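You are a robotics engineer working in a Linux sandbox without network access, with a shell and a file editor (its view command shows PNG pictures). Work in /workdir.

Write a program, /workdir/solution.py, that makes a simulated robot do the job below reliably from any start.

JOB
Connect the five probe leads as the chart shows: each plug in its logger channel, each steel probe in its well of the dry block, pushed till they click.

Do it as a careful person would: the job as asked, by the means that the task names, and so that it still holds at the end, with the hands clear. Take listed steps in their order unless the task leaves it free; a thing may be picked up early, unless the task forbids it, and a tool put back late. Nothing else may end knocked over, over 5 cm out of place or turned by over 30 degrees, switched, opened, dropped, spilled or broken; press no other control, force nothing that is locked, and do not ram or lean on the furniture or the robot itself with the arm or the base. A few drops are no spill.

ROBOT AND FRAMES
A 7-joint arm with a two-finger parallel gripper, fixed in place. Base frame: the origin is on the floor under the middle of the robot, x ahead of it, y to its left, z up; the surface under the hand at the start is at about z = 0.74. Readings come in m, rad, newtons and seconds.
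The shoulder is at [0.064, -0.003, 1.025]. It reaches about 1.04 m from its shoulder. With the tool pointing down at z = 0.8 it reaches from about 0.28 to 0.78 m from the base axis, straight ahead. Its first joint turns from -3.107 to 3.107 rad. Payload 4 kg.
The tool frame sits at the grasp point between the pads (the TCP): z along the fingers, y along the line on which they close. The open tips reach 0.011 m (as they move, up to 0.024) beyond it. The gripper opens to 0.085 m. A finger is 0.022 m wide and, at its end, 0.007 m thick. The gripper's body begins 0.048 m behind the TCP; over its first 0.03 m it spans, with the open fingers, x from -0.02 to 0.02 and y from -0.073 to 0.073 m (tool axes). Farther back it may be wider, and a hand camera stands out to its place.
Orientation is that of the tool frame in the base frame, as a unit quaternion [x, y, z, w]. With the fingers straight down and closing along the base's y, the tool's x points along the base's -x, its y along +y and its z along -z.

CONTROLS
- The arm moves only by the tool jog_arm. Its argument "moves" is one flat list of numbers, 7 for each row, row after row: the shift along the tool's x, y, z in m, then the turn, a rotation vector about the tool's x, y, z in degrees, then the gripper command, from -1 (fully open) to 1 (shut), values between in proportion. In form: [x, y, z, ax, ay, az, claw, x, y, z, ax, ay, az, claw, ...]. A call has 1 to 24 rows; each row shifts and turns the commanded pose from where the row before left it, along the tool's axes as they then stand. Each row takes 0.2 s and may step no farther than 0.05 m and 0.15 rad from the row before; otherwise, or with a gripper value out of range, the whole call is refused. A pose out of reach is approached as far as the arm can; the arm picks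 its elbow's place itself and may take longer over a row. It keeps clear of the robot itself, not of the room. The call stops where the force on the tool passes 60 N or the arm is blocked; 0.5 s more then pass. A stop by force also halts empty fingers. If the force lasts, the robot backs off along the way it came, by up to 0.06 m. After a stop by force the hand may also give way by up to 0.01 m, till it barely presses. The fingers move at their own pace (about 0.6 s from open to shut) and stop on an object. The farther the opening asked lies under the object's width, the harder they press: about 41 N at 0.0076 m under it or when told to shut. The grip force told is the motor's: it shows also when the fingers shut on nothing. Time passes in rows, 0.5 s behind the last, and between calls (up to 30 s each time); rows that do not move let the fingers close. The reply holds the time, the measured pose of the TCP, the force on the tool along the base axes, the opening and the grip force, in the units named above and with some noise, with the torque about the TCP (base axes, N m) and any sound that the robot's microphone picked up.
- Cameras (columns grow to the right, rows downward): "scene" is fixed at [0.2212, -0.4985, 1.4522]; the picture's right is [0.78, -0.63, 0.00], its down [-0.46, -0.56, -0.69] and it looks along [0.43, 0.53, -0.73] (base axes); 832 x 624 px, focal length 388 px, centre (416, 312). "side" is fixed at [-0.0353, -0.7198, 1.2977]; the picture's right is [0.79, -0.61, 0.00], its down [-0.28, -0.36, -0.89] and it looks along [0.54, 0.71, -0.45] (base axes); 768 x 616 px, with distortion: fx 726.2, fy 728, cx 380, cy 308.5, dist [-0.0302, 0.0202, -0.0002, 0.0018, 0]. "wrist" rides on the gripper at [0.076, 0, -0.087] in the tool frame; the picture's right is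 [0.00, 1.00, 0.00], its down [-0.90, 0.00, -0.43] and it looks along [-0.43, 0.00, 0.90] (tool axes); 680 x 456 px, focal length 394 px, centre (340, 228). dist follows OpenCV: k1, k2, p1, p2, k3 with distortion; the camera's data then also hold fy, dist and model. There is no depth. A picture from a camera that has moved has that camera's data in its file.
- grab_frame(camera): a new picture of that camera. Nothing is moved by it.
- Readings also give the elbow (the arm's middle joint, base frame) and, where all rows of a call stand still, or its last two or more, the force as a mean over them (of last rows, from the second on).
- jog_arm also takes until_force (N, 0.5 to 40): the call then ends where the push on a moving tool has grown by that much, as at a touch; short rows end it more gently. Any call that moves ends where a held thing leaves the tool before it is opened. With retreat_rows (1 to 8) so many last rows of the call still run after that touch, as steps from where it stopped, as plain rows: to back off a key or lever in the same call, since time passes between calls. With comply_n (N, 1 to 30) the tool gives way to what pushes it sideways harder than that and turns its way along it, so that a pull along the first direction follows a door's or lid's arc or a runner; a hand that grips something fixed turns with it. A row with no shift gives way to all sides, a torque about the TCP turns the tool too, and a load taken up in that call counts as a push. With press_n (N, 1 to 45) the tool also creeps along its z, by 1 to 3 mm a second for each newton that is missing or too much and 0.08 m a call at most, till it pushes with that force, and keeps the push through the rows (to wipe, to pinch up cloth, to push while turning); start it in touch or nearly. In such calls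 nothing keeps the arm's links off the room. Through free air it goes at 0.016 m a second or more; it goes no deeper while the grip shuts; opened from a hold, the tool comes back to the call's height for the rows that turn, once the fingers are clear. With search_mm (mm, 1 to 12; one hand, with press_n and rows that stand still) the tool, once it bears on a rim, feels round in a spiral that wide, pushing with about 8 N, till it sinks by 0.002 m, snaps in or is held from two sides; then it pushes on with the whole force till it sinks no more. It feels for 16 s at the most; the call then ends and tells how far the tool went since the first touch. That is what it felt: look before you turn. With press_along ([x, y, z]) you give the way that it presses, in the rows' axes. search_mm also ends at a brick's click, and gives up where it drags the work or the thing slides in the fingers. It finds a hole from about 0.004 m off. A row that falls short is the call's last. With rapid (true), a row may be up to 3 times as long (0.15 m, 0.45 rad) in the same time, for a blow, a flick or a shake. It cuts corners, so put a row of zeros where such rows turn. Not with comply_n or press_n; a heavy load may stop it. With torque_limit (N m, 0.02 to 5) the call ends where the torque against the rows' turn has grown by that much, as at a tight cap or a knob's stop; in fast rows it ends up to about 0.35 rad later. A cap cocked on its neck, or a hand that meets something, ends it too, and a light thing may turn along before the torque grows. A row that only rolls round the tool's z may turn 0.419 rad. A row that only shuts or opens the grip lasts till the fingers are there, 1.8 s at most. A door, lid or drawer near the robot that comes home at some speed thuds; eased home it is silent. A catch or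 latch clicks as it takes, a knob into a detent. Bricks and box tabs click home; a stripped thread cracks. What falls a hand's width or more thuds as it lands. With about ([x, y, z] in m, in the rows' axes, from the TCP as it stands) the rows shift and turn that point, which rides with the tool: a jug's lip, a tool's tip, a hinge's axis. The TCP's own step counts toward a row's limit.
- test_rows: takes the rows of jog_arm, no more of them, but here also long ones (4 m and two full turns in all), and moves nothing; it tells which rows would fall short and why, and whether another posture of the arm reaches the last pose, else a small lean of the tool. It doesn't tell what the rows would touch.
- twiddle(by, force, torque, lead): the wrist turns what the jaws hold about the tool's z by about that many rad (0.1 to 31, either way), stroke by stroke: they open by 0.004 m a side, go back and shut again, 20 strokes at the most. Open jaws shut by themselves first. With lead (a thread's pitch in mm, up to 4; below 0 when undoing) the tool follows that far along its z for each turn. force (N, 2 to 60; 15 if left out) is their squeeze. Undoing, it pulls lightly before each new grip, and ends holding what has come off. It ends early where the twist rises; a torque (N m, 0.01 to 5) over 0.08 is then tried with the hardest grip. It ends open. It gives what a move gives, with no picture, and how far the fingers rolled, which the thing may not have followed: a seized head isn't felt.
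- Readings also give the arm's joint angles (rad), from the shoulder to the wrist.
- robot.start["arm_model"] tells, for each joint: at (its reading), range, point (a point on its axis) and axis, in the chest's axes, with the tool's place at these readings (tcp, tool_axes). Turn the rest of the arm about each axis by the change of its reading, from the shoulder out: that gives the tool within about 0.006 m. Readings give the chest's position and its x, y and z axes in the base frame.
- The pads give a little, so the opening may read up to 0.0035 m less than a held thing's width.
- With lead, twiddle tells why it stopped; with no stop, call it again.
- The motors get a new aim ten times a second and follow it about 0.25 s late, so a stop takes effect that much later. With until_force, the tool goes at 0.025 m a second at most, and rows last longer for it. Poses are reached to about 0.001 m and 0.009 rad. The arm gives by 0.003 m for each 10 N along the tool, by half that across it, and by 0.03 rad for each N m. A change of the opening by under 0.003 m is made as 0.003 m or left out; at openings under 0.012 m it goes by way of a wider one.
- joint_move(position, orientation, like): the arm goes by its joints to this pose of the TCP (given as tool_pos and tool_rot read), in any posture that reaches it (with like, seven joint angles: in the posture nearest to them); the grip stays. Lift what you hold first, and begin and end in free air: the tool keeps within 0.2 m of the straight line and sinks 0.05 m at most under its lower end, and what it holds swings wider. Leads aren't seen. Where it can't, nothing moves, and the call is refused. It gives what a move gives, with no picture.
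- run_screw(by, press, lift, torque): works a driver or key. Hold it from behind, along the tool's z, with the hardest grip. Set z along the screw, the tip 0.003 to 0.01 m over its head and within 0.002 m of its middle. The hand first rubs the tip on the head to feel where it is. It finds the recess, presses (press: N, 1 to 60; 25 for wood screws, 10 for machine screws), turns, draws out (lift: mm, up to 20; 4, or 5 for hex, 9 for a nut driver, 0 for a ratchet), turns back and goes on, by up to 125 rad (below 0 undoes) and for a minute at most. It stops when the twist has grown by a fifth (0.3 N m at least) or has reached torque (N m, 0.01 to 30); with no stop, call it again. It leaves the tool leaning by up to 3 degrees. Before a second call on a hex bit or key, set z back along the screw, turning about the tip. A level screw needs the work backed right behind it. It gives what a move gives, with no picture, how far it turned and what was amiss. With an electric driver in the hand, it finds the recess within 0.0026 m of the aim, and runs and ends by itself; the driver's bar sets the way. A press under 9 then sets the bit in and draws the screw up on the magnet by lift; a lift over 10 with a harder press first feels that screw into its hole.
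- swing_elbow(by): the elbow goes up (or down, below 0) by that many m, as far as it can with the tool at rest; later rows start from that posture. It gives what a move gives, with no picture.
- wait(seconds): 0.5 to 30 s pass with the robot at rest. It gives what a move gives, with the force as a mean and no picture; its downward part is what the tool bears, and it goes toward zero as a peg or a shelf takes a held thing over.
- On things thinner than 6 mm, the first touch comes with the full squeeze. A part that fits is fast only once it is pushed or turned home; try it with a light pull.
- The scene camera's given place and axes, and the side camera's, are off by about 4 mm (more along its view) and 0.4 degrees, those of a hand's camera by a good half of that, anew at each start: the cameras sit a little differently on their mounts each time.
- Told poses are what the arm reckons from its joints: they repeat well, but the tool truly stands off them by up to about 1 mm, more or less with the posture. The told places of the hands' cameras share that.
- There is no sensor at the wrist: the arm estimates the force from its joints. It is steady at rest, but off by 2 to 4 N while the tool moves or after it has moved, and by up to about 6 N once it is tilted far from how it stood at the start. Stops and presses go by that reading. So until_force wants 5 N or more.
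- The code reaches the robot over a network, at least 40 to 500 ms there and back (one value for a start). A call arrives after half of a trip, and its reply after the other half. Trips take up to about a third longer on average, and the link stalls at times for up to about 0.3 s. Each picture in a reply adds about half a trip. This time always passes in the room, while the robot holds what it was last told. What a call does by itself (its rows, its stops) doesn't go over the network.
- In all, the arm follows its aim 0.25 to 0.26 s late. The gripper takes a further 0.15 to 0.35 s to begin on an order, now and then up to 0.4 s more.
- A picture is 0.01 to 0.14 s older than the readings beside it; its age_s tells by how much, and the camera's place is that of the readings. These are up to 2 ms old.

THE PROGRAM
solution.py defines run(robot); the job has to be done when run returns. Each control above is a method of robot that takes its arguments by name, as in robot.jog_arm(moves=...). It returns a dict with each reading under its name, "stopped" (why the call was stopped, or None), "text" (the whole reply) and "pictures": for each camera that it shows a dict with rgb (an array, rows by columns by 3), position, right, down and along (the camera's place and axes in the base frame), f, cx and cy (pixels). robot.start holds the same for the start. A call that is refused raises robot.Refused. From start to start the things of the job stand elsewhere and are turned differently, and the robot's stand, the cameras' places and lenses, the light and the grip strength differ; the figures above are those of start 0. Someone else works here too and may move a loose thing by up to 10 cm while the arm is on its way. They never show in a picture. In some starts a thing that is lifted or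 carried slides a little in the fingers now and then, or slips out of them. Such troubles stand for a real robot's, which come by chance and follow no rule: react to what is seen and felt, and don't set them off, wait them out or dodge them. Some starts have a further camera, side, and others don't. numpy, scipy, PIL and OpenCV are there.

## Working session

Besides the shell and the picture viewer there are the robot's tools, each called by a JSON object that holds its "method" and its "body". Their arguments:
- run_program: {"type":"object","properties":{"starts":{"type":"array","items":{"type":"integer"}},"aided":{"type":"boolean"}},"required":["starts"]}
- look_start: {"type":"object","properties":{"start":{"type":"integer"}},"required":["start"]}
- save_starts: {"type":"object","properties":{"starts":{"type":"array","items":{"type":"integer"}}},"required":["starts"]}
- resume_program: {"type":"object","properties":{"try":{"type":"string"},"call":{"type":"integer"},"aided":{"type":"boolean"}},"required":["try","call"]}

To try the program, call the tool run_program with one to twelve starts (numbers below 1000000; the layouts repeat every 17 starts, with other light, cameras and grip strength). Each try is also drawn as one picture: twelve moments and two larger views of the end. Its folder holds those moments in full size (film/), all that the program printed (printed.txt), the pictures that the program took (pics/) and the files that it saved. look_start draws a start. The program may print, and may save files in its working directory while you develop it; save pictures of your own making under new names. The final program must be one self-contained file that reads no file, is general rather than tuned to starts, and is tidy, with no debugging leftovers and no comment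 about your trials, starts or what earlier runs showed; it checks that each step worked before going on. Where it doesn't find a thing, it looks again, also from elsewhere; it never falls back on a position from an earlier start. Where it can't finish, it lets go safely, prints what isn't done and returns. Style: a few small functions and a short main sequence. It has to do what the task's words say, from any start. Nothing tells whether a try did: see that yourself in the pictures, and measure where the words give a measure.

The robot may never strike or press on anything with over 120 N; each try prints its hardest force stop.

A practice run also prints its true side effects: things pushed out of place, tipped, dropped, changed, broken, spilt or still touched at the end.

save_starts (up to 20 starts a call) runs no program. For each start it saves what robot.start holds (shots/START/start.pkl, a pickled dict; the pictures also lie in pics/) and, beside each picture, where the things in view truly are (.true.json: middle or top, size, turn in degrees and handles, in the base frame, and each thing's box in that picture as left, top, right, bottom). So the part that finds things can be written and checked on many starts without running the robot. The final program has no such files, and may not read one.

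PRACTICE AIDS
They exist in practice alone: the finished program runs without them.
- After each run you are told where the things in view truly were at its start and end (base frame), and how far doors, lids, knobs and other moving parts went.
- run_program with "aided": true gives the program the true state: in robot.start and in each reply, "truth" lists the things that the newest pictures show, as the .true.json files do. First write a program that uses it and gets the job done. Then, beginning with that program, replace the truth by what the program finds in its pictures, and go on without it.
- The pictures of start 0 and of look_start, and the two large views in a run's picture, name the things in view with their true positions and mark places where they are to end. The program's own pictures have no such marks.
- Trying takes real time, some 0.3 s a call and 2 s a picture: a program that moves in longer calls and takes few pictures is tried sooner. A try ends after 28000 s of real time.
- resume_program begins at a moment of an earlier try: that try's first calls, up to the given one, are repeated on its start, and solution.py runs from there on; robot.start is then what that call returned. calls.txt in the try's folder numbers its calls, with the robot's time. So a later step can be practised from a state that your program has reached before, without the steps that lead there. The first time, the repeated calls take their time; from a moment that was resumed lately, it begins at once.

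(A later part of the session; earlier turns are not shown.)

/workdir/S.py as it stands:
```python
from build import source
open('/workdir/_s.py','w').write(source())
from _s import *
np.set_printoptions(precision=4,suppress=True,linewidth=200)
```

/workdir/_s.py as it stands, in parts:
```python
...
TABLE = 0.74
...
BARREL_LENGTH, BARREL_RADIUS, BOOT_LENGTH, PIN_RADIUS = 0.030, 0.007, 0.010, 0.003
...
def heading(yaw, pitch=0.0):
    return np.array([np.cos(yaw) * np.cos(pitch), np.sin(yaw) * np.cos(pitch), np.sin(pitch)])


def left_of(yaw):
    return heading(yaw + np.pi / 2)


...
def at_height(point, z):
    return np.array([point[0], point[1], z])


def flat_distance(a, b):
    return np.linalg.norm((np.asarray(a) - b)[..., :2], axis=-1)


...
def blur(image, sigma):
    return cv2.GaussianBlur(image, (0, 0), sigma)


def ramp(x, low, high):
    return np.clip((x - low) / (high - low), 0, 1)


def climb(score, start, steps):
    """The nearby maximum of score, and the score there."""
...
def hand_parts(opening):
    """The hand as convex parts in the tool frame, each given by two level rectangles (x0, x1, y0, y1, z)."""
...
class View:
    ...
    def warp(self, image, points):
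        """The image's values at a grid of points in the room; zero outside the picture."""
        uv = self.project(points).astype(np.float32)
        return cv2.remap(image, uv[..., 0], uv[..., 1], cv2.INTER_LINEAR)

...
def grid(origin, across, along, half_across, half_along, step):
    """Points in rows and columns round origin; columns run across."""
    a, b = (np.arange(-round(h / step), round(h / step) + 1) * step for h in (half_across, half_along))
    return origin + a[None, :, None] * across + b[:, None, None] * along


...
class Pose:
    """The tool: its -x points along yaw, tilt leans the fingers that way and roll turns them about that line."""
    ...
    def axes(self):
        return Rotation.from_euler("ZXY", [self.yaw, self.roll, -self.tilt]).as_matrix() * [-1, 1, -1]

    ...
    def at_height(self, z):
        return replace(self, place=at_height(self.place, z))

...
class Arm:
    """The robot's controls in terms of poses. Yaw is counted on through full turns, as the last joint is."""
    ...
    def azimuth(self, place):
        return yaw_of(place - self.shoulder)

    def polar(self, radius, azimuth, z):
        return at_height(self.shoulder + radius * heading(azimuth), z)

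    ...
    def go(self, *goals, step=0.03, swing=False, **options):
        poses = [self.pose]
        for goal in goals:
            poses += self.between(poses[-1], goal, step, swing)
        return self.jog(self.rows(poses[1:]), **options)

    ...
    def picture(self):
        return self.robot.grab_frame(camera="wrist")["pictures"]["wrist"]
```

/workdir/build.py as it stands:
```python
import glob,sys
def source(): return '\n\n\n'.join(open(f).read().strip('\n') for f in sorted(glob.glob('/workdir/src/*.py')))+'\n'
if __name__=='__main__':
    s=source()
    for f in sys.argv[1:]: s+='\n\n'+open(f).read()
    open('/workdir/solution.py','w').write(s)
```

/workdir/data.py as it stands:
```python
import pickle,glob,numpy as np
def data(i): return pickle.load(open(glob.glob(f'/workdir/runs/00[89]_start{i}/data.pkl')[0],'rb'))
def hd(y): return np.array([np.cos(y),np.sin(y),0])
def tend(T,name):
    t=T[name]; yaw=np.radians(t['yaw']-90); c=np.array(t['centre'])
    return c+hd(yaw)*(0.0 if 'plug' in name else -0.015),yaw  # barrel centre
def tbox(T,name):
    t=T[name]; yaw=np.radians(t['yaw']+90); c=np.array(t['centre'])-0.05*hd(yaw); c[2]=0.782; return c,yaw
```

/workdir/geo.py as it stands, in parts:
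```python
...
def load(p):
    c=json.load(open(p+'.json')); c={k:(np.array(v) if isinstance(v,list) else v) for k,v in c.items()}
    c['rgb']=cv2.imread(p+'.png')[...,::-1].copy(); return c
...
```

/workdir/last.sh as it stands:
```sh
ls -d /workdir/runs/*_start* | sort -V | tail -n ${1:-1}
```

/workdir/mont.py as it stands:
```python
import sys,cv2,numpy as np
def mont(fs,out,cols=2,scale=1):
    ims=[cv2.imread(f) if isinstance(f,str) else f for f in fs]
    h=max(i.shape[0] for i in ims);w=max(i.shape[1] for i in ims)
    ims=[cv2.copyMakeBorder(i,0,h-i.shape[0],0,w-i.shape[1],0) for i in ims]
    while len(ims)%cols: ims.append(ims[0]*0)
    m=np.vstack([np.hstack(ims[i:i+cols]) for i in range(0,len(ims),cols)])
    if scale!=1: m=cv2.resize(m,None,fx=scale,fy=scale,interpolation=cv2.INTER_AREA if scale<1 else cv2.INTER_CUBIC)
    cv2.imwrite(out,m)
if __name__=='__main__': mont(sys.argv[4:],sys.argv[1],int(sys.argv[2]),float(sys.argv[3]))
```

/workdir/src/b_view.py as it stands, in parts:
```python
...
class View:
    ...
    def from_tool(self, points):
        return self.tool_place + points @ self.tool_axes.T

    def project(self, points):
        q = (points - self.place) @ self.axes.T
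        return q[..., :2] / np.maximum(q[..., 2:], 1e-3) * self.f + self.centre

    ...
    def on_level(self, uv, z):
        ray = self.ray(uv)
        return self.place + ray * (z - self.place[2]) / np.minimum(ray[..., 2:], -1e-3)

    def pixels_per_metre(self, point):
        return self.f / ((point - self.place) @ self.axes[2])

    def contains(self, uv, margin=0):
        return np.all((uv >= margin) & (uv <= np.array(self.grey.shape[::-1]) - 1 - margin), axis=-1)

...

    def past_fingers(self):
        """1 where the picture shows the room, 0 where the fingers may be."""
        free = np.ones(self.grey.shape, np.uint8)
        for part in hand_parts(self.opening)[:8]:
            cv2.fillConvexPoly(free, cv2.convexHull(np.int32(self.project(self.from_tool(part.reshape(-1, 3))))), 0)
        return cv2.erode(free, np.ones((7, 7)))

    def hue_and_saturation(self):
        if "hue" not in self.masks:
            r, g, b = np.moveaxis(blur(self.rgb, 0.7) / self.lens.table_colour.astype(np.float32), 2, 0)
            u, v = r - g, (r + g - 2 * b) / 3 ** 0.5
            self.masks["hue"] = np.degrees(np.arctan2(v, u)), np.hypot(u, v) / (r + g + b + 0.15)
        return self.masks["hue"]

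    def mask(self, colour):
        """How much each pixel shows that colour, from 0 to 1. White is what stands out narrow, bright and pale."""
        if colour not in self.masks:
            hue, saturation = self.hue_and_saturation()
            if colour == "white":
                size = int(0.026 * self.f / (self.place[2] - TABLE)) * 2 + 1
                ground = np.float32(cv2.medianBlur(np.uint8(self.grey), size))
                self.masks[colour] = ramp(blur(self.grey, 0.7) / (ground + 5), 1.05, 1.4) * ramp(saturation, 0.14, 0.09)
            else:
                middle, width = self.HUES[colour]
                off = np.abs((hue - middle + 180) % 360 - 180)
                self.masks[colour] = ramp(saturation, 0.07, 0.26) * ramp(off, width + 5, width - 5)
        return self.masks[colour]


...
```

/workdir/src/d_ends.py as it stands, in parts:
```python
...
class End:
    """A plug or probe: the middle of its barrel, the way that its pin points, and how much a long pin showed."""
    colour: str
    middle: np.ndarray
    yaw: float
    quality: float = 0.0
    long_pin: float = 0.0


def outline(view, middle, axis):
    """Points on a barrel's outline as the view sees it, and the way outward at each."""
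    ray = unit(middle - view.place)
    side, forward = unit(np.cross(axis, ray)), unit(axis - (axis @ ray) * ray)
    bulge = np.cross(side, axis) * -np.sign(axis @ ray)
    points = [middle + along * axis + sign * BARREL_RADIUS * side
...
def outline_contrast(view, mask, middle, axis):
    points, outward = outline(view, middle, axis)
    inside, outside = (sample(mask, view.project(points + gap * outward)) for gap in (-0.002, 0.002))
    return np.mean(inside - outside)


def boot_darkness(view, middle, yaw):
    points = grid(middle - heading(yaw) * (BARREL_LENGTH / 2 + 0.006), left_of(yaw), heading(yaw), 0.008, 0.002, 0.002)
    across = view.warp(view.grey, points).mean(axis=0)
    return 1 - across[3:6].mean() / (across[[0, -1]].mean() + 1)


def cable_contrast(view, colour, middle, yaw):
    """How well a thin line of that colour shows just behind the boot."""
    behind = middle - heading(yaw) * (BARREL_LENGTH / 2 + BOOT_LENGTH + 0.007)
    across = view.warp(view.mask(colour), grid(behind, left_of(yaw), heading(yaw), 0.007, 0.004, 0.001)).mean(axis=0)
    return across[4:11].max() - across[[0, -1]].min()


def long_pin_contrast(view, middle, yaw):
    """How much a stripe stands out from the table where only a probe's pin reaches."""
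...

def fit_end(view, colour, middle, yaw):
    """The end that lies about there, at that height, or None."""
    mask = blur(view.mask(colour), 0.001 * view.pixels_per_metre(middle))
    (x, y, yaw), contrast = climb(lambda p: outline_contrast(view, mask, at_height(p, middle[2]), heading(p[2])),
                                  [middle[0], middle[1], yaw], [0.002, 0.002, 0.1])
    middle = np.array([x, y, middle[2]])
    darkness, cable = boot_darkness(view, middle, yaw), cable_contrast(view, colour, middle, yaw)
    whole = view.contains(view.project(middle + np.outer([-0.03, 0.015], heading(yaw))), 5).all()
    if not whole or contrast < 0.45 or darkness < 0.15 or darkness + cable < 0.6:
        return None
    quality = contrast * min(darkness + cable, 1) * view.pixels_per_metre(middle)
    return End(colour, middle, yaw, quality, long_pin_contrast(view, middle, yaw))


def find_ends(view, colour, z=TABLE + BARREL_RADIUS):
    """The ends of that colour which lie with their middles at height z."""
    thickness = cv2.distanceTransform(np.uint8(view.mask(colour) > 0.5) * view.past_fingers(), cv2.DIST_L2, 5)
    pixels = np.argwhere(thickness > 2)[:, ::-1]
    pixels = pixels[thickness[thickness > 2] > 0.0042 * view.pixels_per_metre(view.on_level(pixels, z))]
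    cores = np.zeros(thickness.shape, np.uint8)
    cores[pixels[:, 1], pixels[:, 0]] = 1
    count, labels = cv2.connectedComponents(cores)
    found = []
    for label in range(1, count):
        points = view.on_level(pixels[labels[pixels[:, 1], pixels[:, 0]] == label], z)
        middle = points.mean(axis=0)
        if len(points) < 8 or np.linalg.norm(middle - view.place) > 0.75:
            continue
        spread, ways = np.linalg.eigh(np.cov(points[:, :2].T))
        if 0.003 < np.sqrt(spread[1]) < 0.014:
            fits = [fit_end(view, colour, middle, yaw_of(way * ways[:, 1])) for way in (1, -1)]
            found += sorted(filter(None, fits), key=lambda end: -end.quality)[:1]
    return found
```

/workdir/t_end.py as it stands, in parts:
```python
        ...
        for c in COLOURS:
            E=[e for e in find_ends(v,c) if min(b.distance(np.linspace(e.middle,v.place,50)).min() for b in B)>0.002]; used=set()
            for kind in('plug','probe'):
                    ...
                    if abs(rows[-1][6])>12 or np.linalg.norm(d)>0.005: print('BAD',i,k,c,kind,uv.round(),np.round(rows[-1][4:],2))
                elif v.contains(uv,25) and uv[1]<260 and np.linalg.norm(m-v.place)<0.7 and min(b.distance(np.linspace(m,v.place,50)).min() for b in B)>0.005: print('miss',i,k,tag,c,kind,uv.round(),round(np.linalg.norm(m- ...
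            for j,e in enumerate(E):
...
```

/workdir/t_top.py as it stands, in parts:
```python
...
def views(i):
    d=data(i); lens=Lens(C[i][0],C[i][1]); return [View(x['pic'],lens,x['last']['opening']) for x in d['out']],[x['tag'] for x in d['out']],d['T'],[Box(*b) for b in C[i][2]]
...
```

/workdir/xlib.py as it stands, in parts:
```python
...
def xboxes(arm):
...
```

View /workdir/v/a.png

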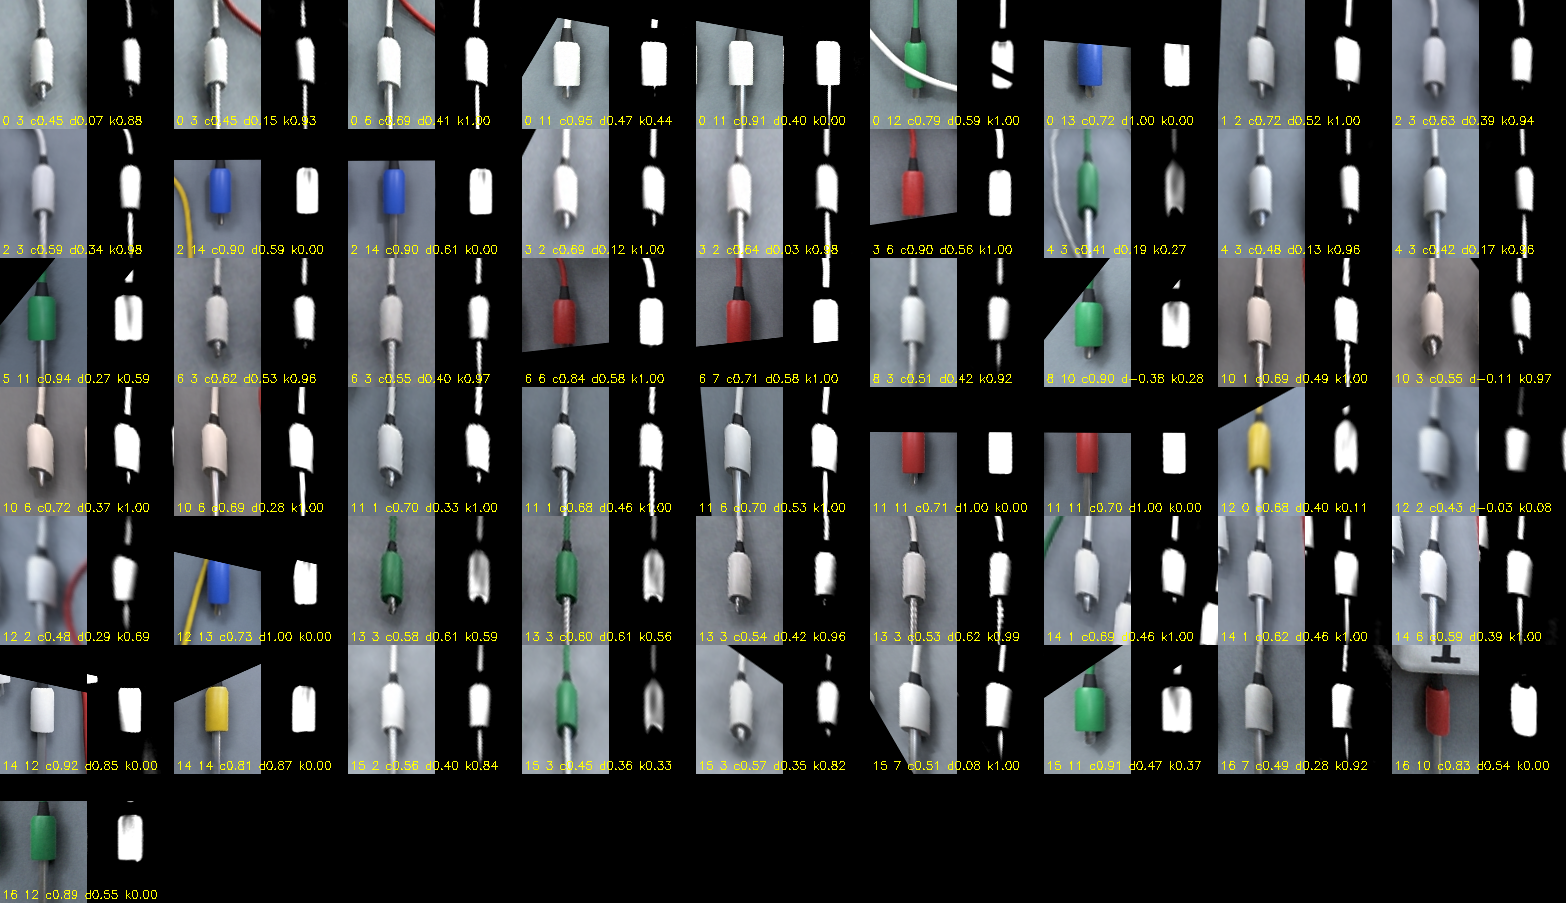

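```bash
cd /workdir && python3 - <<'E'
s=open('src/b_view.py').read()
a=s.index('    def past_fingers'); b=s.index('    def hue_and_saturation')
s=s[:a]+'''    def clear_of(self, solids):
        """1 where the picture shows neither the fingers nor one of the solids (each given by its corners)."""
        clear = np.ones(self.grey.shape, np.uint8)
        for corners in [*self.from_tool(hand_parts(self.opening)[:8].reshape(-1, 8, 3)), *solids]:
            ahead = np.linspace(corners[:, None], corners, 12).reshape(-1, 3)
            ahead = ahead[(ahead - self.place) @ self.axes[2] > 0.01]
            if len(ahead):
                cv2.fillConvexPoly(clear, cv2.convexHull(np.int32(self.project(ahead))), 0)
        return cv2.erode(clear, np.ones((7, 7)))

'''+s[b:]
s=s.replace("ramp(saturation, 0.07, 0.26) * ramp(off","ramp(saturation, 0.06, 0.22) * ramp(off")
open('src/b_view.py','w').write(s)
s=open('src/d_ends.py').read()
a=s.index('def find_ends')
s=s[:a]+'''def find_ends(view, colour, clear, z=TABLE + BARREL_RADIUS):
    """The ends of that colour which lie with their middles at height z, in the clear part of the picture."""
    thickness = cv2.distanceTransform(np.uint8(view.mask(colour) > 0.4) * clear, cv2.DIST_L2, 5)
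    seeds = view.on_level(np.argwhere(thickness > 2)[:, ::-1], z)
    radii = thickness[thickness > 2] / view.pixels_per_metre(seeds)
    seeds = seeds[np.argsort(-radii)][np.sort(-radii) < -0.0038]
    seeds = seeds[np.linalg.norm(seeds - view.place, axis=1) < 0.72]
    mask, found = blur(view.mask(colour), 1.5), []
    for _ in range(10):
        if not len(seeds):
            break
        middle = seeds[flat_distance(seeds, seeds[0]) < 0.011].mean(axis=0)
        yaw = max(np.arange(12) * np.pi / 12, key=lambda y: outline_contrast(view, mask, middle, heading(y)))
        fits = [fit_end(view, colour, middle, yaw + turn) for turn in (0, np.pi)]
        end = max(filter(None, fits), key=lambda fit: fit.quality, default=None)
        seeds = seeds[flat_distance(seeds, seeds[0]) > 0.011]
        if end and all(flat_distance(end.middle, other.middle) > 0.011 for other in found):
            found.append(end)
            seeds = seeds[end.distance(seeds) > BARREL_RADIUS]
    return found
'''
s=s.replace('''    long_pin: float = 0.0

''','''    long_pin: float = 0.0

    def distance(self, points):
        """From the barrel's axis, as seen from above."""
        along = np.clip((points - self.middle) @ heading(self.yaw), -BARREL_LENGTH / 2, BARREL_LENGTH / 2)
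        return flat_distance(points - np.multiply.outer(along, heading(self.yaw)), self.middle)

''',1)
s=s.replace("darkness < 0.15 or darkness + cable < 0.6","darkness < 0.1 or darkness + cable < 0.55")
open('src/d_ends.py','w').write(s)
s=open('t_end.py').read()
s=s.replace("E=[e for e in find_ends(v,c) if min(b.distance(np.linspace(e.middle,v.place,50)).min() for b in B)>0.002];","E=find_ends(v,c,v.clear_of([b.corners() for b in B]));")
s=s.replace("v.contains(uv,25) and uv[1]<260","v.contains(v.project(m+np.outer([-0.04,0.02],heading(y))),8).all() and uv[1]<260")
open('t_end.py','w').write(s)
E
python3 t_end.py > v/o.txt; grep -c FP v/o.txt; grep -c miss v/o.txt;  tail -70 v/o.txt
```

```text
33
20
FP 1 12 white [-0.071  0.548  0.747] [311. 391.] 435 box 0.229
FP 1 12 white [-0.093  0.464  0.747] [391. 438.] 321 box 0.222
BAD 2 0 blue probe [341. 357.] [ -5.88   0.3   -5.29 246.87   0.22 647.37]
FP 2 10 white [0.157 0.221 0.747] [358. 418.] 357 box 0.153
FP 2 12 white [0.146 0.433 0.747] [128. 365.] 357 box 0.304
FP 2 13 white [ 0.178 -0.338  0.747] [392. 416.] 404 box 0.103
BAD 3 1 blue probe [429. 366.] [ -7.26  -0.22  -0.39 329.01   0.27 645.73]
FP 3 2 red [0.338 0.425 0.747] [451. 219.] 429 box 0.032
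FP 3 3 red [0.34  0.406 0.747] [179. 243.] 348 box 0.044
FP 3 6 red [0.338 0.428 0.747] [414. 146.] 639 box 0.03
FP 3 7 red [0.338 0.427 0.747] [441. 177.] 817 box 0.031
FP 3 10 red [0.339 0.432 0.747] [568. 322.] 870 box 0.017
FP 3 11 red [0.341 0.428 0.747] [264.  29.] 1073 box 0.029
BAD 4 3 green plug [ 94. 273.] [ -7.14   0.35  -0.04 249.31   0.07 734.36]
BAD 4 3 green probe [ 71. 251.] [ -6.58   0.54   0.53 310.2    0.26 754.69]
miss 4 3 over white probe [114. 152.] 0.54
FP 4 10 white [0.149 0.375 0.747] [107. 367.] 393 box 0.208
miss 5 0 over blue plug [260. 202.] 0.51
miss 5 1 over white probe [597. 193.] 0.58
miss 5 8 dry block blue plug [ 63. 136.] 0.4
miss 5 8 dry block blue probe [ 44. 170.] 0.42
FP 5 9 white [ 0.495 -0.27   0.747] [221. 315.] 440 box 0.009
FP 5 14 white [ 0.141 -0.191  0.747] [ 17. 344.] 678 box 0.167
FP 6 0 white [ 0.491 -0.157  0.747] [456. 177.] 305 box 0.215
BAD 6 1 blue plug [394. 372.] [ -7.13  -0.61  -0.53 344.78   0.01 643.03]
BAD 6 1 blue probe [372. 383.] [ -6.28  -0.81  -0.19 342.78   0.29 632.42]
FP 6 9 white [0.628 0.001 0.747] [213. 332.] 396 box 0.02
FP 6 11 white [0.158 0.304 0.747] [321. 345.] 619 box 0.103
FP 6 12 white [0.046 0.313 0.747] [634. 419.] 335 box 0.185
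miss 7 6 probe logger white plug [634. 177.] 0.42
miss 7 6 probe logger white probe [598. 159.] 0.39
FP 7 12 white [-0.108  0.568  0.747] [314. 336.] 436 box 0.223
miss 8 3 over white probe [289. 241.] 0.53
miss 8 11 red plug white plug [113.  97.] 0.26
miss 8 11 red plug white probe [186. 114.] 0.25
FP 9 1 white [ 0.747 -0.181  0.747] [254. 373.] 167 box 0.296
BAD 9 2 white probe [659. 223.] [ -3.55  -3.95  -2.76 445.68   0.   768.96]
BAD 9 7 white probe [627. 314.] [  -3.89   -4.47    2.21  662.42    0.   1299.1 ]
FP 9 14 white [ 0.555 -0.026  0.747] [320. 375.] 480 box 0.159
miss 10 3 over white plug [ 38. 225.] 0.64
BAD 10 8 blue plug [210. 333.] [ -2.34  -2.86 -12.49 329.82   0.32 901.53]
FP 10 9 white [ 0.542 -0.469  0.747] [164. 438.] 397 box 0.024
FP 11 11 white [0.376 0.068 0.747] [635. 388.] 377 box 0.063
FP 12 0 white [ 0.725 -0.199  0.747] [551. 298.] 252 box 0.36
miss 12 2 over white plug [639. 251.] 0.66
BAD 12 2 white probe [610. 250.] [ -1.16  -5.51 -15.24 295.64   0.01 746.54]
FP 12 13 white [ 0.392 -0.032  0.747] [388. 415.] 394 box 0.112
FP 13 1 blue [ 0.836 -0.091  0.747] [320. 402.] 274 box 0.139
FP 13 11 white [0.15  0.225 0.747] [ 63. 347.] 413 box 0.128
BAD 14 3 green plug [ 38. 276.] [ -8.    -2.19   2.87 298.32   0.04 731.05]
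FP 14 9 white [ 0.64  -0.399  0.747] [188. 391.] 331 box 0.01
miss 14 10 white probe white plug [285. 127.] 0.23
miss 14 10 white probe white probe [343. 184.] 0.23
miss 15 1 over white plug [573. 163.] 0.56
miss 15 1 over white probe [539. 166.] 0.54
BAD 15 3 green plug [ 87. 267.] [ -5.79   1.22   3.29 287.11   0.1  728.94]
BAD 15 3 green probe [ 64. 244.] [ -6.24   0.79   1.62 333.37   0.25 750.31]
BAD 15 7 white probe [644. 248.] [  -3.05   -3.32  -16.77  574.73    0.   1446.96]
FP 15 9 white [ 0.417 -0.323  0.747] [216. 313.] 662 box 0.015
BAD 16 2 white probe [600. 154.] [ -2.9   -5.11  -7.29 425.58   0.03 839.61]
FP 16 9 white [0.71  0.24  0.747] [198. 395.] 364 box 0.005
FP 16 9 white [0.614 0.235 0.747] [221. 322.] 590 box 0.005
miss 16 10 white probe red probe [517. 225.] 0.27
747 100.58945560455322
far 379 [-1.5439 -0.5293  0.7612] [1.4398 1.0838 8.9347] [  7.9998   5.5077 169.5551] q [248.7771 406.3288 595.177 ]
  pin 0 [0.     0.     0.0019 0.0049 0.0134 0.0795 0.3167]
  pin 1 [0.     0.     0.0546 0.1832 0.3029 0.3664 0.4366]
near 368 [0.0476 0.1487 0.1301] [1.1797 1.1952 1.6215] [ 4.6687  4.4738 16.7679] q [ 744.95   1079.6573 1419.0433]
  pin 0 [0.     0.     0.001  0.0036 0.0088 0.0347 0.1611]
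  pin 1 [0.     0.     0.0436 0.1036 0.2161 0.3836 0.3947]
```

```bash
cd /workdir && cat > t_x.py <<'E'
from t_top import *
ims=[]
for i,k,c in ((8,11,'white'),(14,10,'white'),(5,8,'blue'),(3,11,'red'),(7,6,'white'),(15,9,'white')):
    V,tags,T,B=views(i); v=V[k]; cl=v.clear_of([b.corners() for b in B])
    im=v.rgb[...,::-1].astype(np.uint8).copy(); m=(v.mask(c)>0.4)*cl
    im[m>0]=im[m>0]*0.5+(127,0,127)
    cs,_=cv2.findContours(cl,cv2.RETR_LIST,cv2.CHAIN_APPROX_SIMPLE); cv2.drawContours(im,cs,-1,(0,255,0),1)
    for e in find_ends(v,c,cl):
        a,b=v.project(e.middle+np.outer([0,0.03],heading(e.yaw))).astype(int); cv2.arrowedLine(im,tuple(a),tuple(b),(0,255,255),1)
    ims.append(im)
mont(ims,'v/a.png',2)
E
python3 t_x.py
```

```text
(no output)
```

View /workdir/v/a.png

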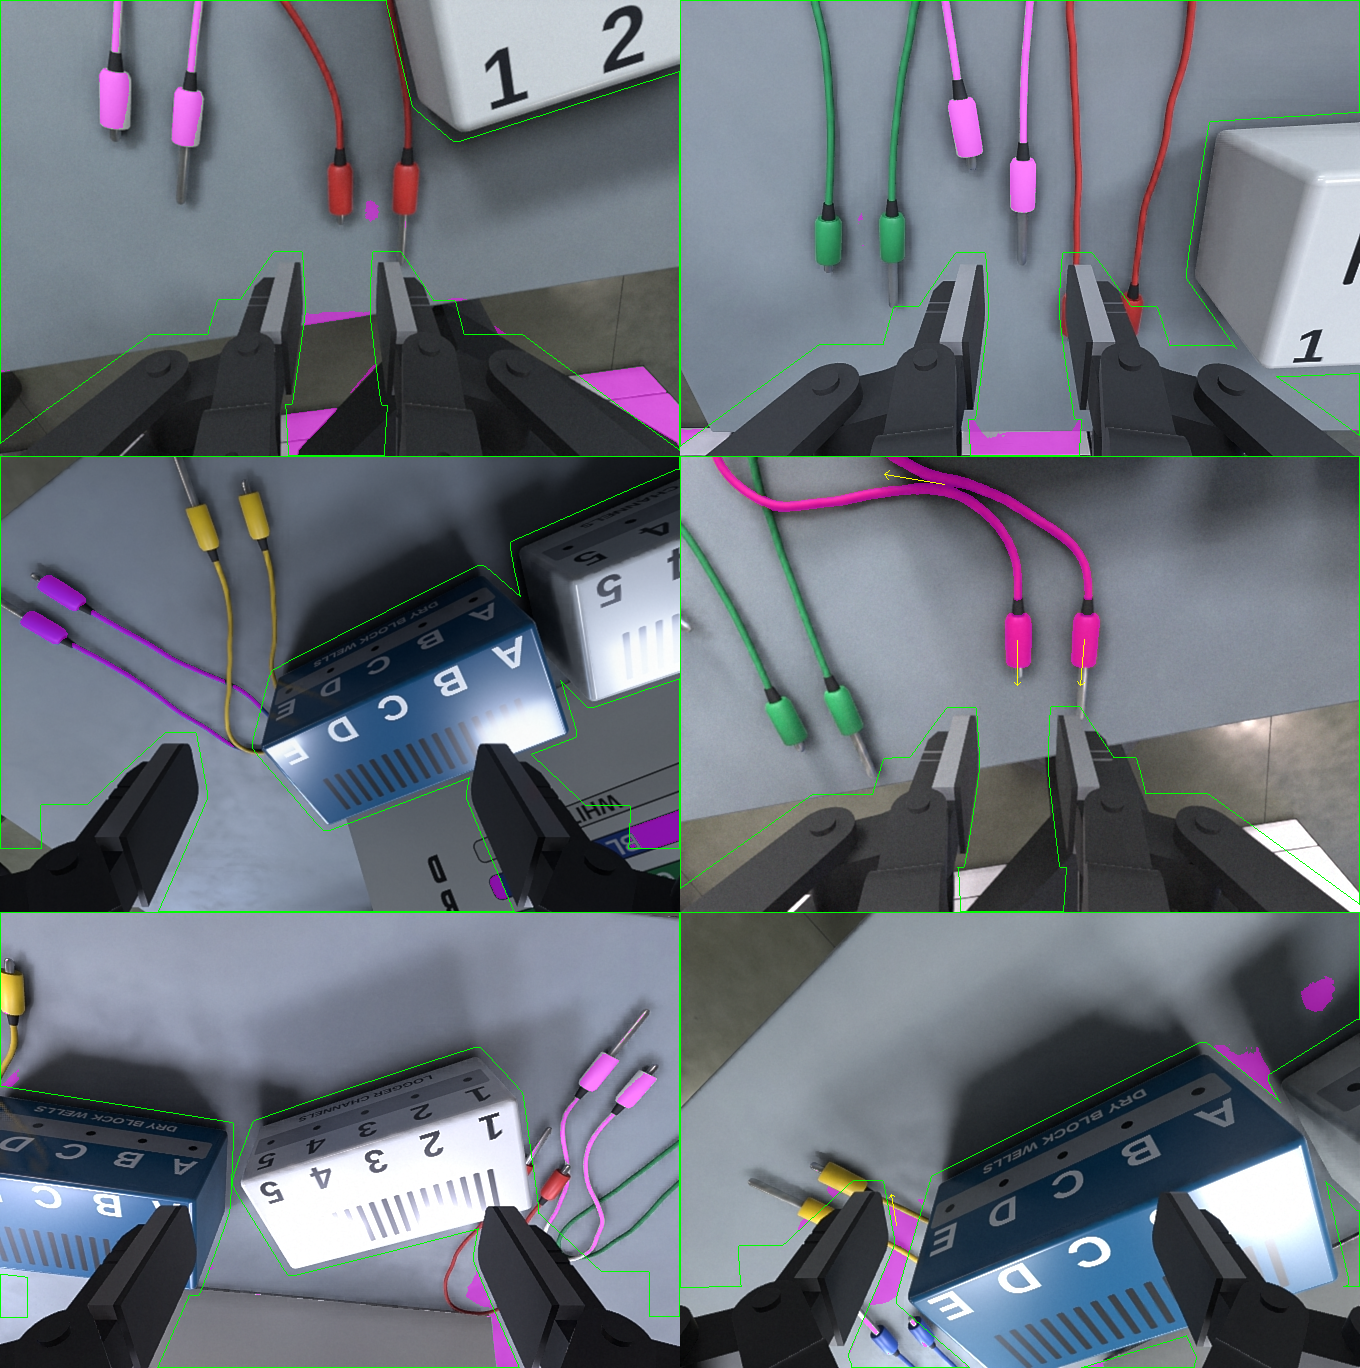

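```bash
cd /workdir && python3 - <<'E'
s=open('src/d_ends.py').read()
a=s.index('def boot_darkness'); b=s.index('def cable_contrast')
s=s[:a]+'''def boot_darkness(view, colour, middle, yaw):
    points = grid(middle - heading(yaw) * (BARREL_LENGTH / 2 + 0.006), left_of(yaw), heading(yaw), 0.008, 0.002, 0.002)
    grey, coloured = (view.warp(image, points).mean(axis=0) for image in (view.grey, view.mask(colour)))
    return (1 - grey[3:6].mean() / (grey[[0, -1]].mean() + 1)) * (1 - coloured[3:6].mean())


'''+s[b:]
a=s.index('def fit_end')
s=s[:a]+'''def fit_end(view, colour, middle, yaw):
    """The end that lies about there, at that height, or None."""
    scale = view.pixels_per_metre(middle)
    mask = blur(view.mask(colour), 0.001 * scale)
    (x, y, yaw), contrast = climb(lambda p: outline_contrast(view, mask, at_height(p, middle[2]), heading(p[2])),
                                  [middle[0], middle[1], yaw], [0.002, 0.002, 0.1])
    middle = np.array([x, y, middle[2]])
    darkness, cable = boot_darkness(view, colour, middle, yaw), cable_contrast(view, colour, middle, yaw)
    if contrast < np.interp(scale, [800, 1600], [0.42, 0.55]) or darkness < 0.08 or darkness + cable < 0.5:
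        return None
    return End(colour, middle, yaw, contrast * min(darkness + cable, 1) * scale, long_pin_contrast(view, middle, yaw))


def find_ends(view, colour, clear, z=TABLE + BARREL_RADIUS):
    """The ends of that colour which lie with their middles at height z, in the clear part of the picture."""
    thickness = cv2.distanceTransform(np.uint8(view.mask(colour) > 0.4) * clear, cv2.DIST_L2, 5)
    pixels = np.argwhere(thickness > 2)[:, ::-1]
    seeds = view.on_level(pixels, z)
    radii = thickness[thickness > 2] / view.pixels_per_metre(seeds)
    patches = cv2.connectedComponents(np.uint8(thickness > 2))[1][thickness > 2]
    fitting = (radii > 0.0038) & ~np.isin(patches, patches[radii > 0.016])
    fitting &= np.linalg.norm(seeds - view.place, axis=1) < 0.72
    seeds = seeds[fitting][np.argsort(np.abs(radii[fitting] - BARREL_RADIUS))]
    mask, found = blur(view.mask(colour), 1.5), []
    for _ in range(12):
        if not len(seeds):
            break
        middle = seeds[flat_distance(seeds, seeds[0]) < 0.011].mean(axis=0)
        seeds = seeds[flat_distance(seeds, seeds[0]) > 0.011]
        contrast, yaw = max((outline_contrast(view, mask, middle, heading(y)), y) for y in np.arange(12) * np.pi / 12)
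        fits = [fit_end(view, colour, middle, yaw + turn) for turn in (0, np.pi) if contrast > 0.2]
        end = max(filter(None, fits), key=lambda fit: fit.quality, default=None)
        if end and all(flat_distance(end.middle, other.middle) > 0.011 for other in found):
            seeds = seeds[end.distance(seeds) > BARREL_RADIUS]
            if view.warp(clear, grid(end.middle, left_of(end.yaw), heading(end.yaw), 0.005, 0.02, 0.005)).all():
                found.append(end)
    return found
'''
open('src/d_ends.py','w').write(s)
E
python3 t_end.py > v/o.txt; grep -c FP v/o.txt; grep -c miss v/o.txt;  tail -50 v/o.txt
```

```text
7
12
miss 0 1 over yellow plug [154. 196.] 0.55
miss 0 3 over white plug [167. 225.] 0.56
miss 0 12 green plug green plug [295. 170.] 0.24
BAD 2 0 blue plug [361. 344.] [ -5.82   0.05  -1.75 396.49   0.01 659.26]
BAD 3 1 blue plug [452. 355.] [ -6.63  -0.28  -0.65 321.52   0.01 656.  ]
BAD 3 1 blue probe [429. 366.] [ -7.26  -0.2   -0.36 328.25   0.27 645.73]
FP 3 3 red [0.341 0.408 0.747] [180. 245.] 351 box 0.042
BAD 4 3 green plug [ 94. 273.] [ -7.14   0.35  -0.04 244.59   0.07 734.36]
BAD 4 3 green probe [ 71. 251.] [ -6.57   0.51   0.63 307.13   0.26 754.69]
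miss 4 3 over white probe [114. 152.] 0.54
BAD 6 1 blue plug [394. 372.] [ -5.59  -0.4   -4.22 359.08   0.01 643.03]
miss 7 6 probe logger white plug [634. 177.] 0.42
FP 8 0 white [ 0.494 -0.158  0.747] [460. 179.] 242 box 0.222
FP 9 0 white [ 0.686 -0.165  0.747] [552. 268.] 195 box 0.354
FP 9 1 white [0.481 0.003 0.747] [333. 195.] 190 box 0.196
FP 9 1 white [ 0.809 -0.162  0.747] [276. 399.] 145 box 0.289
BAD 9 2 white probe [659. 223.] [ -3.52  -4.    -2.28 446.67   0.   768.96]
BAD 9 7 white probe [627. 314.] [  -3.91   -4.51    2.34  636.8     0.   1299.1 ]
miss 10 3 over white plug [ 38. 225.] 0.64
FP 12 0 white [ 0.725 -0.199  0.747] [551. 298.] 252 box 0.36
miss 12 2 over white plug [639. 251.] 0.66
miss 12 2 over white probe [610. 250.] 0.64
FP 13 11 white [0.15  0.225 0.747] [ 63. 347.] 411 box 0.128
BAD 14 3 green plug [ 38. 276.] [ -8.    -2.19   2.87 289.22   0.04 731.05]
BAD 15 3 green plug [ 87. 267.] [ -5.79   1.22   3.29 279.09   0.1  728.94]
miss 15 7 probe logger white probe [644. 248.] 0.34
miss 16 2 over white probe [600. 154.] 0.57
miss 16 7 probe logger white probe [579. 200.] 0.29
miss 16 10 white probe red probe [517. 225.] 0.27
737 98.18931937217712
far 375 [-1.5033 -0.4881  0.3451] [1.4211 1.0528 1.9025] [ 7.9998  4.2681 11.4425] q [242.7141 411.5059 593.2704]
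  pin 0 [0.     0.     0.0021 0.0051 0.0128 0.0475 0.1216]
  pin 1 [0.     0.     0.0688 0.1841 0.3072 0.3704 0.4285]
near 362 [0.0689 0.1839 0.1943] [1.1042 1.1661 1.2369] [3.9136 4.5084 6.4348] q [ 828.602  1087.9425 1428.2675]
  pin 0 [0.     0.     0.0009 0.0035 0.0075 0.0223 0.08  ]
  pin 1 [0.     0.     0.0476 0.1077 0.2206 0.3861 0.3944]
```

```bash
cd /workdir && python3 - <<'E'
import pickle,numpy as np
C=pickle.load(open('cal.pkl','rb'))
from data import *
for i in range(17):
    s=pickle.load(open(f'shots/{i}/start.pkl','rb')); T=data(i)['T']
    P=np.array([t['centre'] for n,t in T.items() if 'plug' in n or n.endswith('probe')])-[0.06,0,0]
    az=np.arctan2(P[:,1],P[:,0]); r=np.hypot(P[:,0],P[:,1]); m=(C[i][2][0][1]+C[i][2][1][1])/2-[0.06,0,0]
    print(i,s['tool_pos'],s['joint angles'],'mid r %.2f az %.2f'%(np.hypot(m[0],m[1]),np.arctan2(m[1],m[0])),'ends az %.2f %.2f r %.2f %.2f'%(az.min(),az.max(),r.min(),r.max()),len(P))
E
cat > x3.py <<'E'
def run(robot):
    arm=Arm(robot); boxes,lens=xboxes(arm)
    mid=(boxes[0].middle+boxes[1].middle)/2; yaw=(boxes[0].yaw+boxes[1].yaw)/2; a=arm.azimuth(mid)
    for d,s,z,t in ((0.0,0,1.15,0.5),(0.03,0.1,1.1,0.5),(0.03,-0.1,1.1,0.5),(0.0,0,1.05,0.7)):
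        p=at_height(mid+heading(yaw)*d+left_of(yaw)*s,z)
        arm.go(Pose(p,min(yaw,arm.azimuth(p)-0.3),t),swing=True); arm.picture(); print(arm.reading['stopped'],arm.reading['joint angles'])
    for r,z,t in ((0.33,1.1,0.0),(0.55,1.12,0.0)):
      for da in (-0.8,-0.4,0.4,0.8)[::1 if r<0.4 else -1]:
        arm.go(Pose(arm.polar(r,a+da,z),a+da-0.4,t),swing=True); arm.picture(); print(arm.reading['stopped'],arm.reading['joint angles'])
    pickle.dump((boxes[0].__dict__,boxes[1].__dict__,lens.__dict__),open('st.pkl','wb'))
E
python3 build.py xlib.py x3.py
```

```text
0 [0.3221, 0.3465, 1.0672] [0.923, 0.3, 0.005, 1.431, -0.002, 1.41, 2.222] mid r 0.36 az 0.11 ends az -0.73 0.93 r 0.33 0.63 10
1 [0.4179, 0.3472, 1.0739] [0.754, 0.456, -0.023, 1.178, 0.009, 1.508, 2.368] mid r 0.50 az 0.73 ends az -0.00 1.51 r 0.44 0.67 10
2 [0.3938, 0.1436, 1.0609] [-0.36, 0.243, -0.955, 1.641, 0.202, 1.36, 2.519] mid r 0.40 az -0.17 ends az -0.90 0.90 r 0.35 0.67 10
3 [0.2118, 0.4251, 1.0525] [1.215, 0.346, -0.014, 1.414, 0.005, 1.382, 1.915] mid r 0.50 az 0.65 ends az 0.12 1.39 r 0.39 0.73 10
4 [0.4452, 0.1166, 1.0257] [-0.449, 0.442, -1.087, 1.614, 0.401, 1.33, 2.445] mid r 0.39 az -0.16 ends az -0.93 0.85 r 0.33 0.66 10
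5 [0.4246, -0.1782, 1.1131] [-0.148, 0.222, 0.407, 1.403, -0.086, 1.534, -2.594] mid r 0.42 az -0.04 ends az -0.96 0.95 r 0.30 0.62 10
6 [0.0975, 0.449, 1.0489] [1.449, 0.346, -0.054, 1.426, 0.021, 1.368, 1.639] mid r 0.47 az 0.50 ends az -0.09 1.32 r 0.37 0.73 10
7 [0.0447, 0.458, 1.0585] [1.627, 0.358, 0.038, 1.377, -0.016, 1.407, 1.553] mid r 0.44 az 0.82 ends az 0.03 1.67 r 0.39 0.62 10
8 [0.4785, 0.0178, 1.0949] [-0.738, 0.586, -1.407, 1.379, 0.581, 1.641, 2.55] mid r 0.44 az 0.52 ends az -0.17 1.39 r 0.37 0.65 10
9 [0.0907, 0.4508, 1.0323] [1.461, 0.36, -0.058, 1.461, 0.021, 1.323, 1.623] mid r 0.49 az 0.84 ends az 0.14 1.61 r 0.41 0.71 10
10 [0.4587, 0.2921, 1.0484] [0.525, 0.459, -0.175, 1.264, 0.077, 1.426, 2.449] mid r 0.39 az -0.15 ends az -0.89 0.97 r 0.35 0.61 10
11 [0.4294, -0.3327, 1.0657] [-0.513, 0.461, 0.375, 1.218, -0.164, 1.492, -2.272] mid r 0.55 az -0.05 ends az -0.58 0.67 r 0.46 0.75 10
12 [0.342, 0.3398, 1.0845] [0.888, 0.311, 0.019, 1.36, -0.005, 1.471, 2.274] mid r 0.49 az 0.73 ends az 0.10 1.49 r 0.45 0.70 10
13 [0.3265, -0.3241, 1.0441] [-0.867, 0.274, 0.024, 1.541, -0.007, 1.326, -2.25] mid r 0.41 az -0.31 ends az -0.99 0.87 r 0.30 0.50 10
14 [0.4596, -0.0107, 1.0308] [2.224, -0.908, 1.307, 1.662, 0.878, 1.719, 2.253] mid r 0.49 az -0.13 ends az -0.69 0.67 r 0.46 0.63 10
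15 [0.4481, -0.1036, 1.037] [0.229, 0.262, 0.639, 1.628, -0.159, 1.306, -2.705] mid r 0.39 az -0.16 ends az -0.88 0.75 r 0.38 0.62 10
16 [0.1457, 0.448, 1.0199] [1.344, 0.375, -0.051, 1.477, 0.019, 1.29, 1.744] mid r 0.51 az 0.84 ends az 0.06 1.46 r 0.46 0.79 10
```

{"method": "run_program", "body": {"starts": [28], "aided": true}}

```text
start 28: the program ran to its end; ended at 52 s after 39 calls; force stops 0; side effects: none; picture: runs/015_start28/film.png
truly, at the start (base frame, m): red lead middle [0.83, 0.245, 0.743]; red plug middle [0.709, 0.288, 0.747], turned -107.0 degrees; red probe middle [0.683, 0.254, 0.747], turned -107.0 degrees; yellow lead middle [0.797, -0.293, 0.743]; yellow plug middle [0.669, -0.268, 0.747], turned -92.0 degrees; yellow probe middle [0.652, -0.307, 0.747], turned -92.0 degrees; green lead middle [0.771, 0.435, 0.744]; green plug middle [0.644, 0.464, 0.747], turned -94.0 degrees; green probe middle [0.625, 0.425, 0.747], turned -94.0 degrees; blue lead middle [0.575, -0.259, 0.743]; blue plug middle [0.459, -0.23, 0.747], turned -54.0 degrees; blue probe middle [0.471, -0.271, 0.747], turned -54.0 degrees; white lead middle [0.691, 0.404, 0.743]; white plug middle [0.562, 0.38, 0.747], turned -70.0 degrees; white probe middle [0.562, 0.337, 0.747], turned -70.0 degrees; probe logger middle [0.648, 0.089, 0.783], turned -85.0 degrees
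truly, at the end (base frame, m): red lead middle [0.83, 0.245, 0.743]; red plug middle [0.709, 0.288, 0.747], turned -107.0 degrees; yellow lead middle [0.797, -0.293, 0.743]; yellow plug middle [0.669, -0.268, 0.747], turned -92.0 degrees; yellow probe middle [0.652, -0.307, 0.747], turned -92.0 degrees; green lead middle [0.771, 0.435, 0.744]; green plug middle [0.644, 0.464, 0.747], turned -94.0 degrees; green probe middle [0.625, 0.425, 0.747], turned -94.0 degrees; blue lead middle [0.575, -0.259, 0.743]; blue plug middle [0.459, -0.23, 0.747], turned -54.0 degrees; blue probe middle [0.471, -0.271, 0.747], turned -54.0 degrees; white lead middle [0.691, 0.404, 0.743]; white plug middle [0.562, 0.38, 0.747], turned -70.0 degrees; white probe middle [0.562, 0.337, 0.747], turned -70.0 degrees
[Box(takes='plug', middle=array([0.5976, 0.0842, 0.782 ]), yaw=np.float64(0.08512221982256887)), Box(takes='probe', middle=array([ 0.6155, -0.1433,  0.782 ]), yaw=np.float64(0.12181000052938568))] Lens(mount=array([-0.0004, -0.0006,  0.0033, -0.0014, -0.001 ,  0.0012]), table_colour=array([122.7586, 129.9788, 145.1915], dtype=float32))
None [-0.098, 0.232, -0.199, 1.382, 0.291, 1.087, 2.623]
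None [0.079, 0.309, -0.213, 1.445, 0.333, 0.962, 2.564]
None [-0.195, 0.367, -0.11, 1.353, 0.274, 0.969, 2.632]
None [0.072, 0.208, -0.049, 1.859, 0.654, 0.527, 2.189]
None [-0.599, 0.037, 0.279, 1.651, -0.016, 1.449, 2.775]
None [-0.379, 0.044, 0.077, 1.644, 0.0, 1.461, 2.745]
None [0.045, 0.056, -0.312, 1.63, 0.016, 1.461, 2.726]
None [0.265, 0.061, -0.511, 1.628, 0.033, 1.457, 2.707]
None [0.574, 0.649, -0.449, 0.752, 0.271, 1.782, 2.601]
None [0.194, 0.639, -0.379, 0.754, 0.218, 1.777, 2.639]
None [-0.529, 0.609, -0.173, 0.777, 0.099, 1.758, 2.686]
None [-0.892, 0.613, -0.089, 0.766, 0.049, 1.759, 2.723]
```

```bash
cd /workdir && D=$(sh last.sh) && python3 mont.py v/a.png 3 0.9 $(ls $D/pics/*wrist.png | tail -12)
```

```text
(no output)
```

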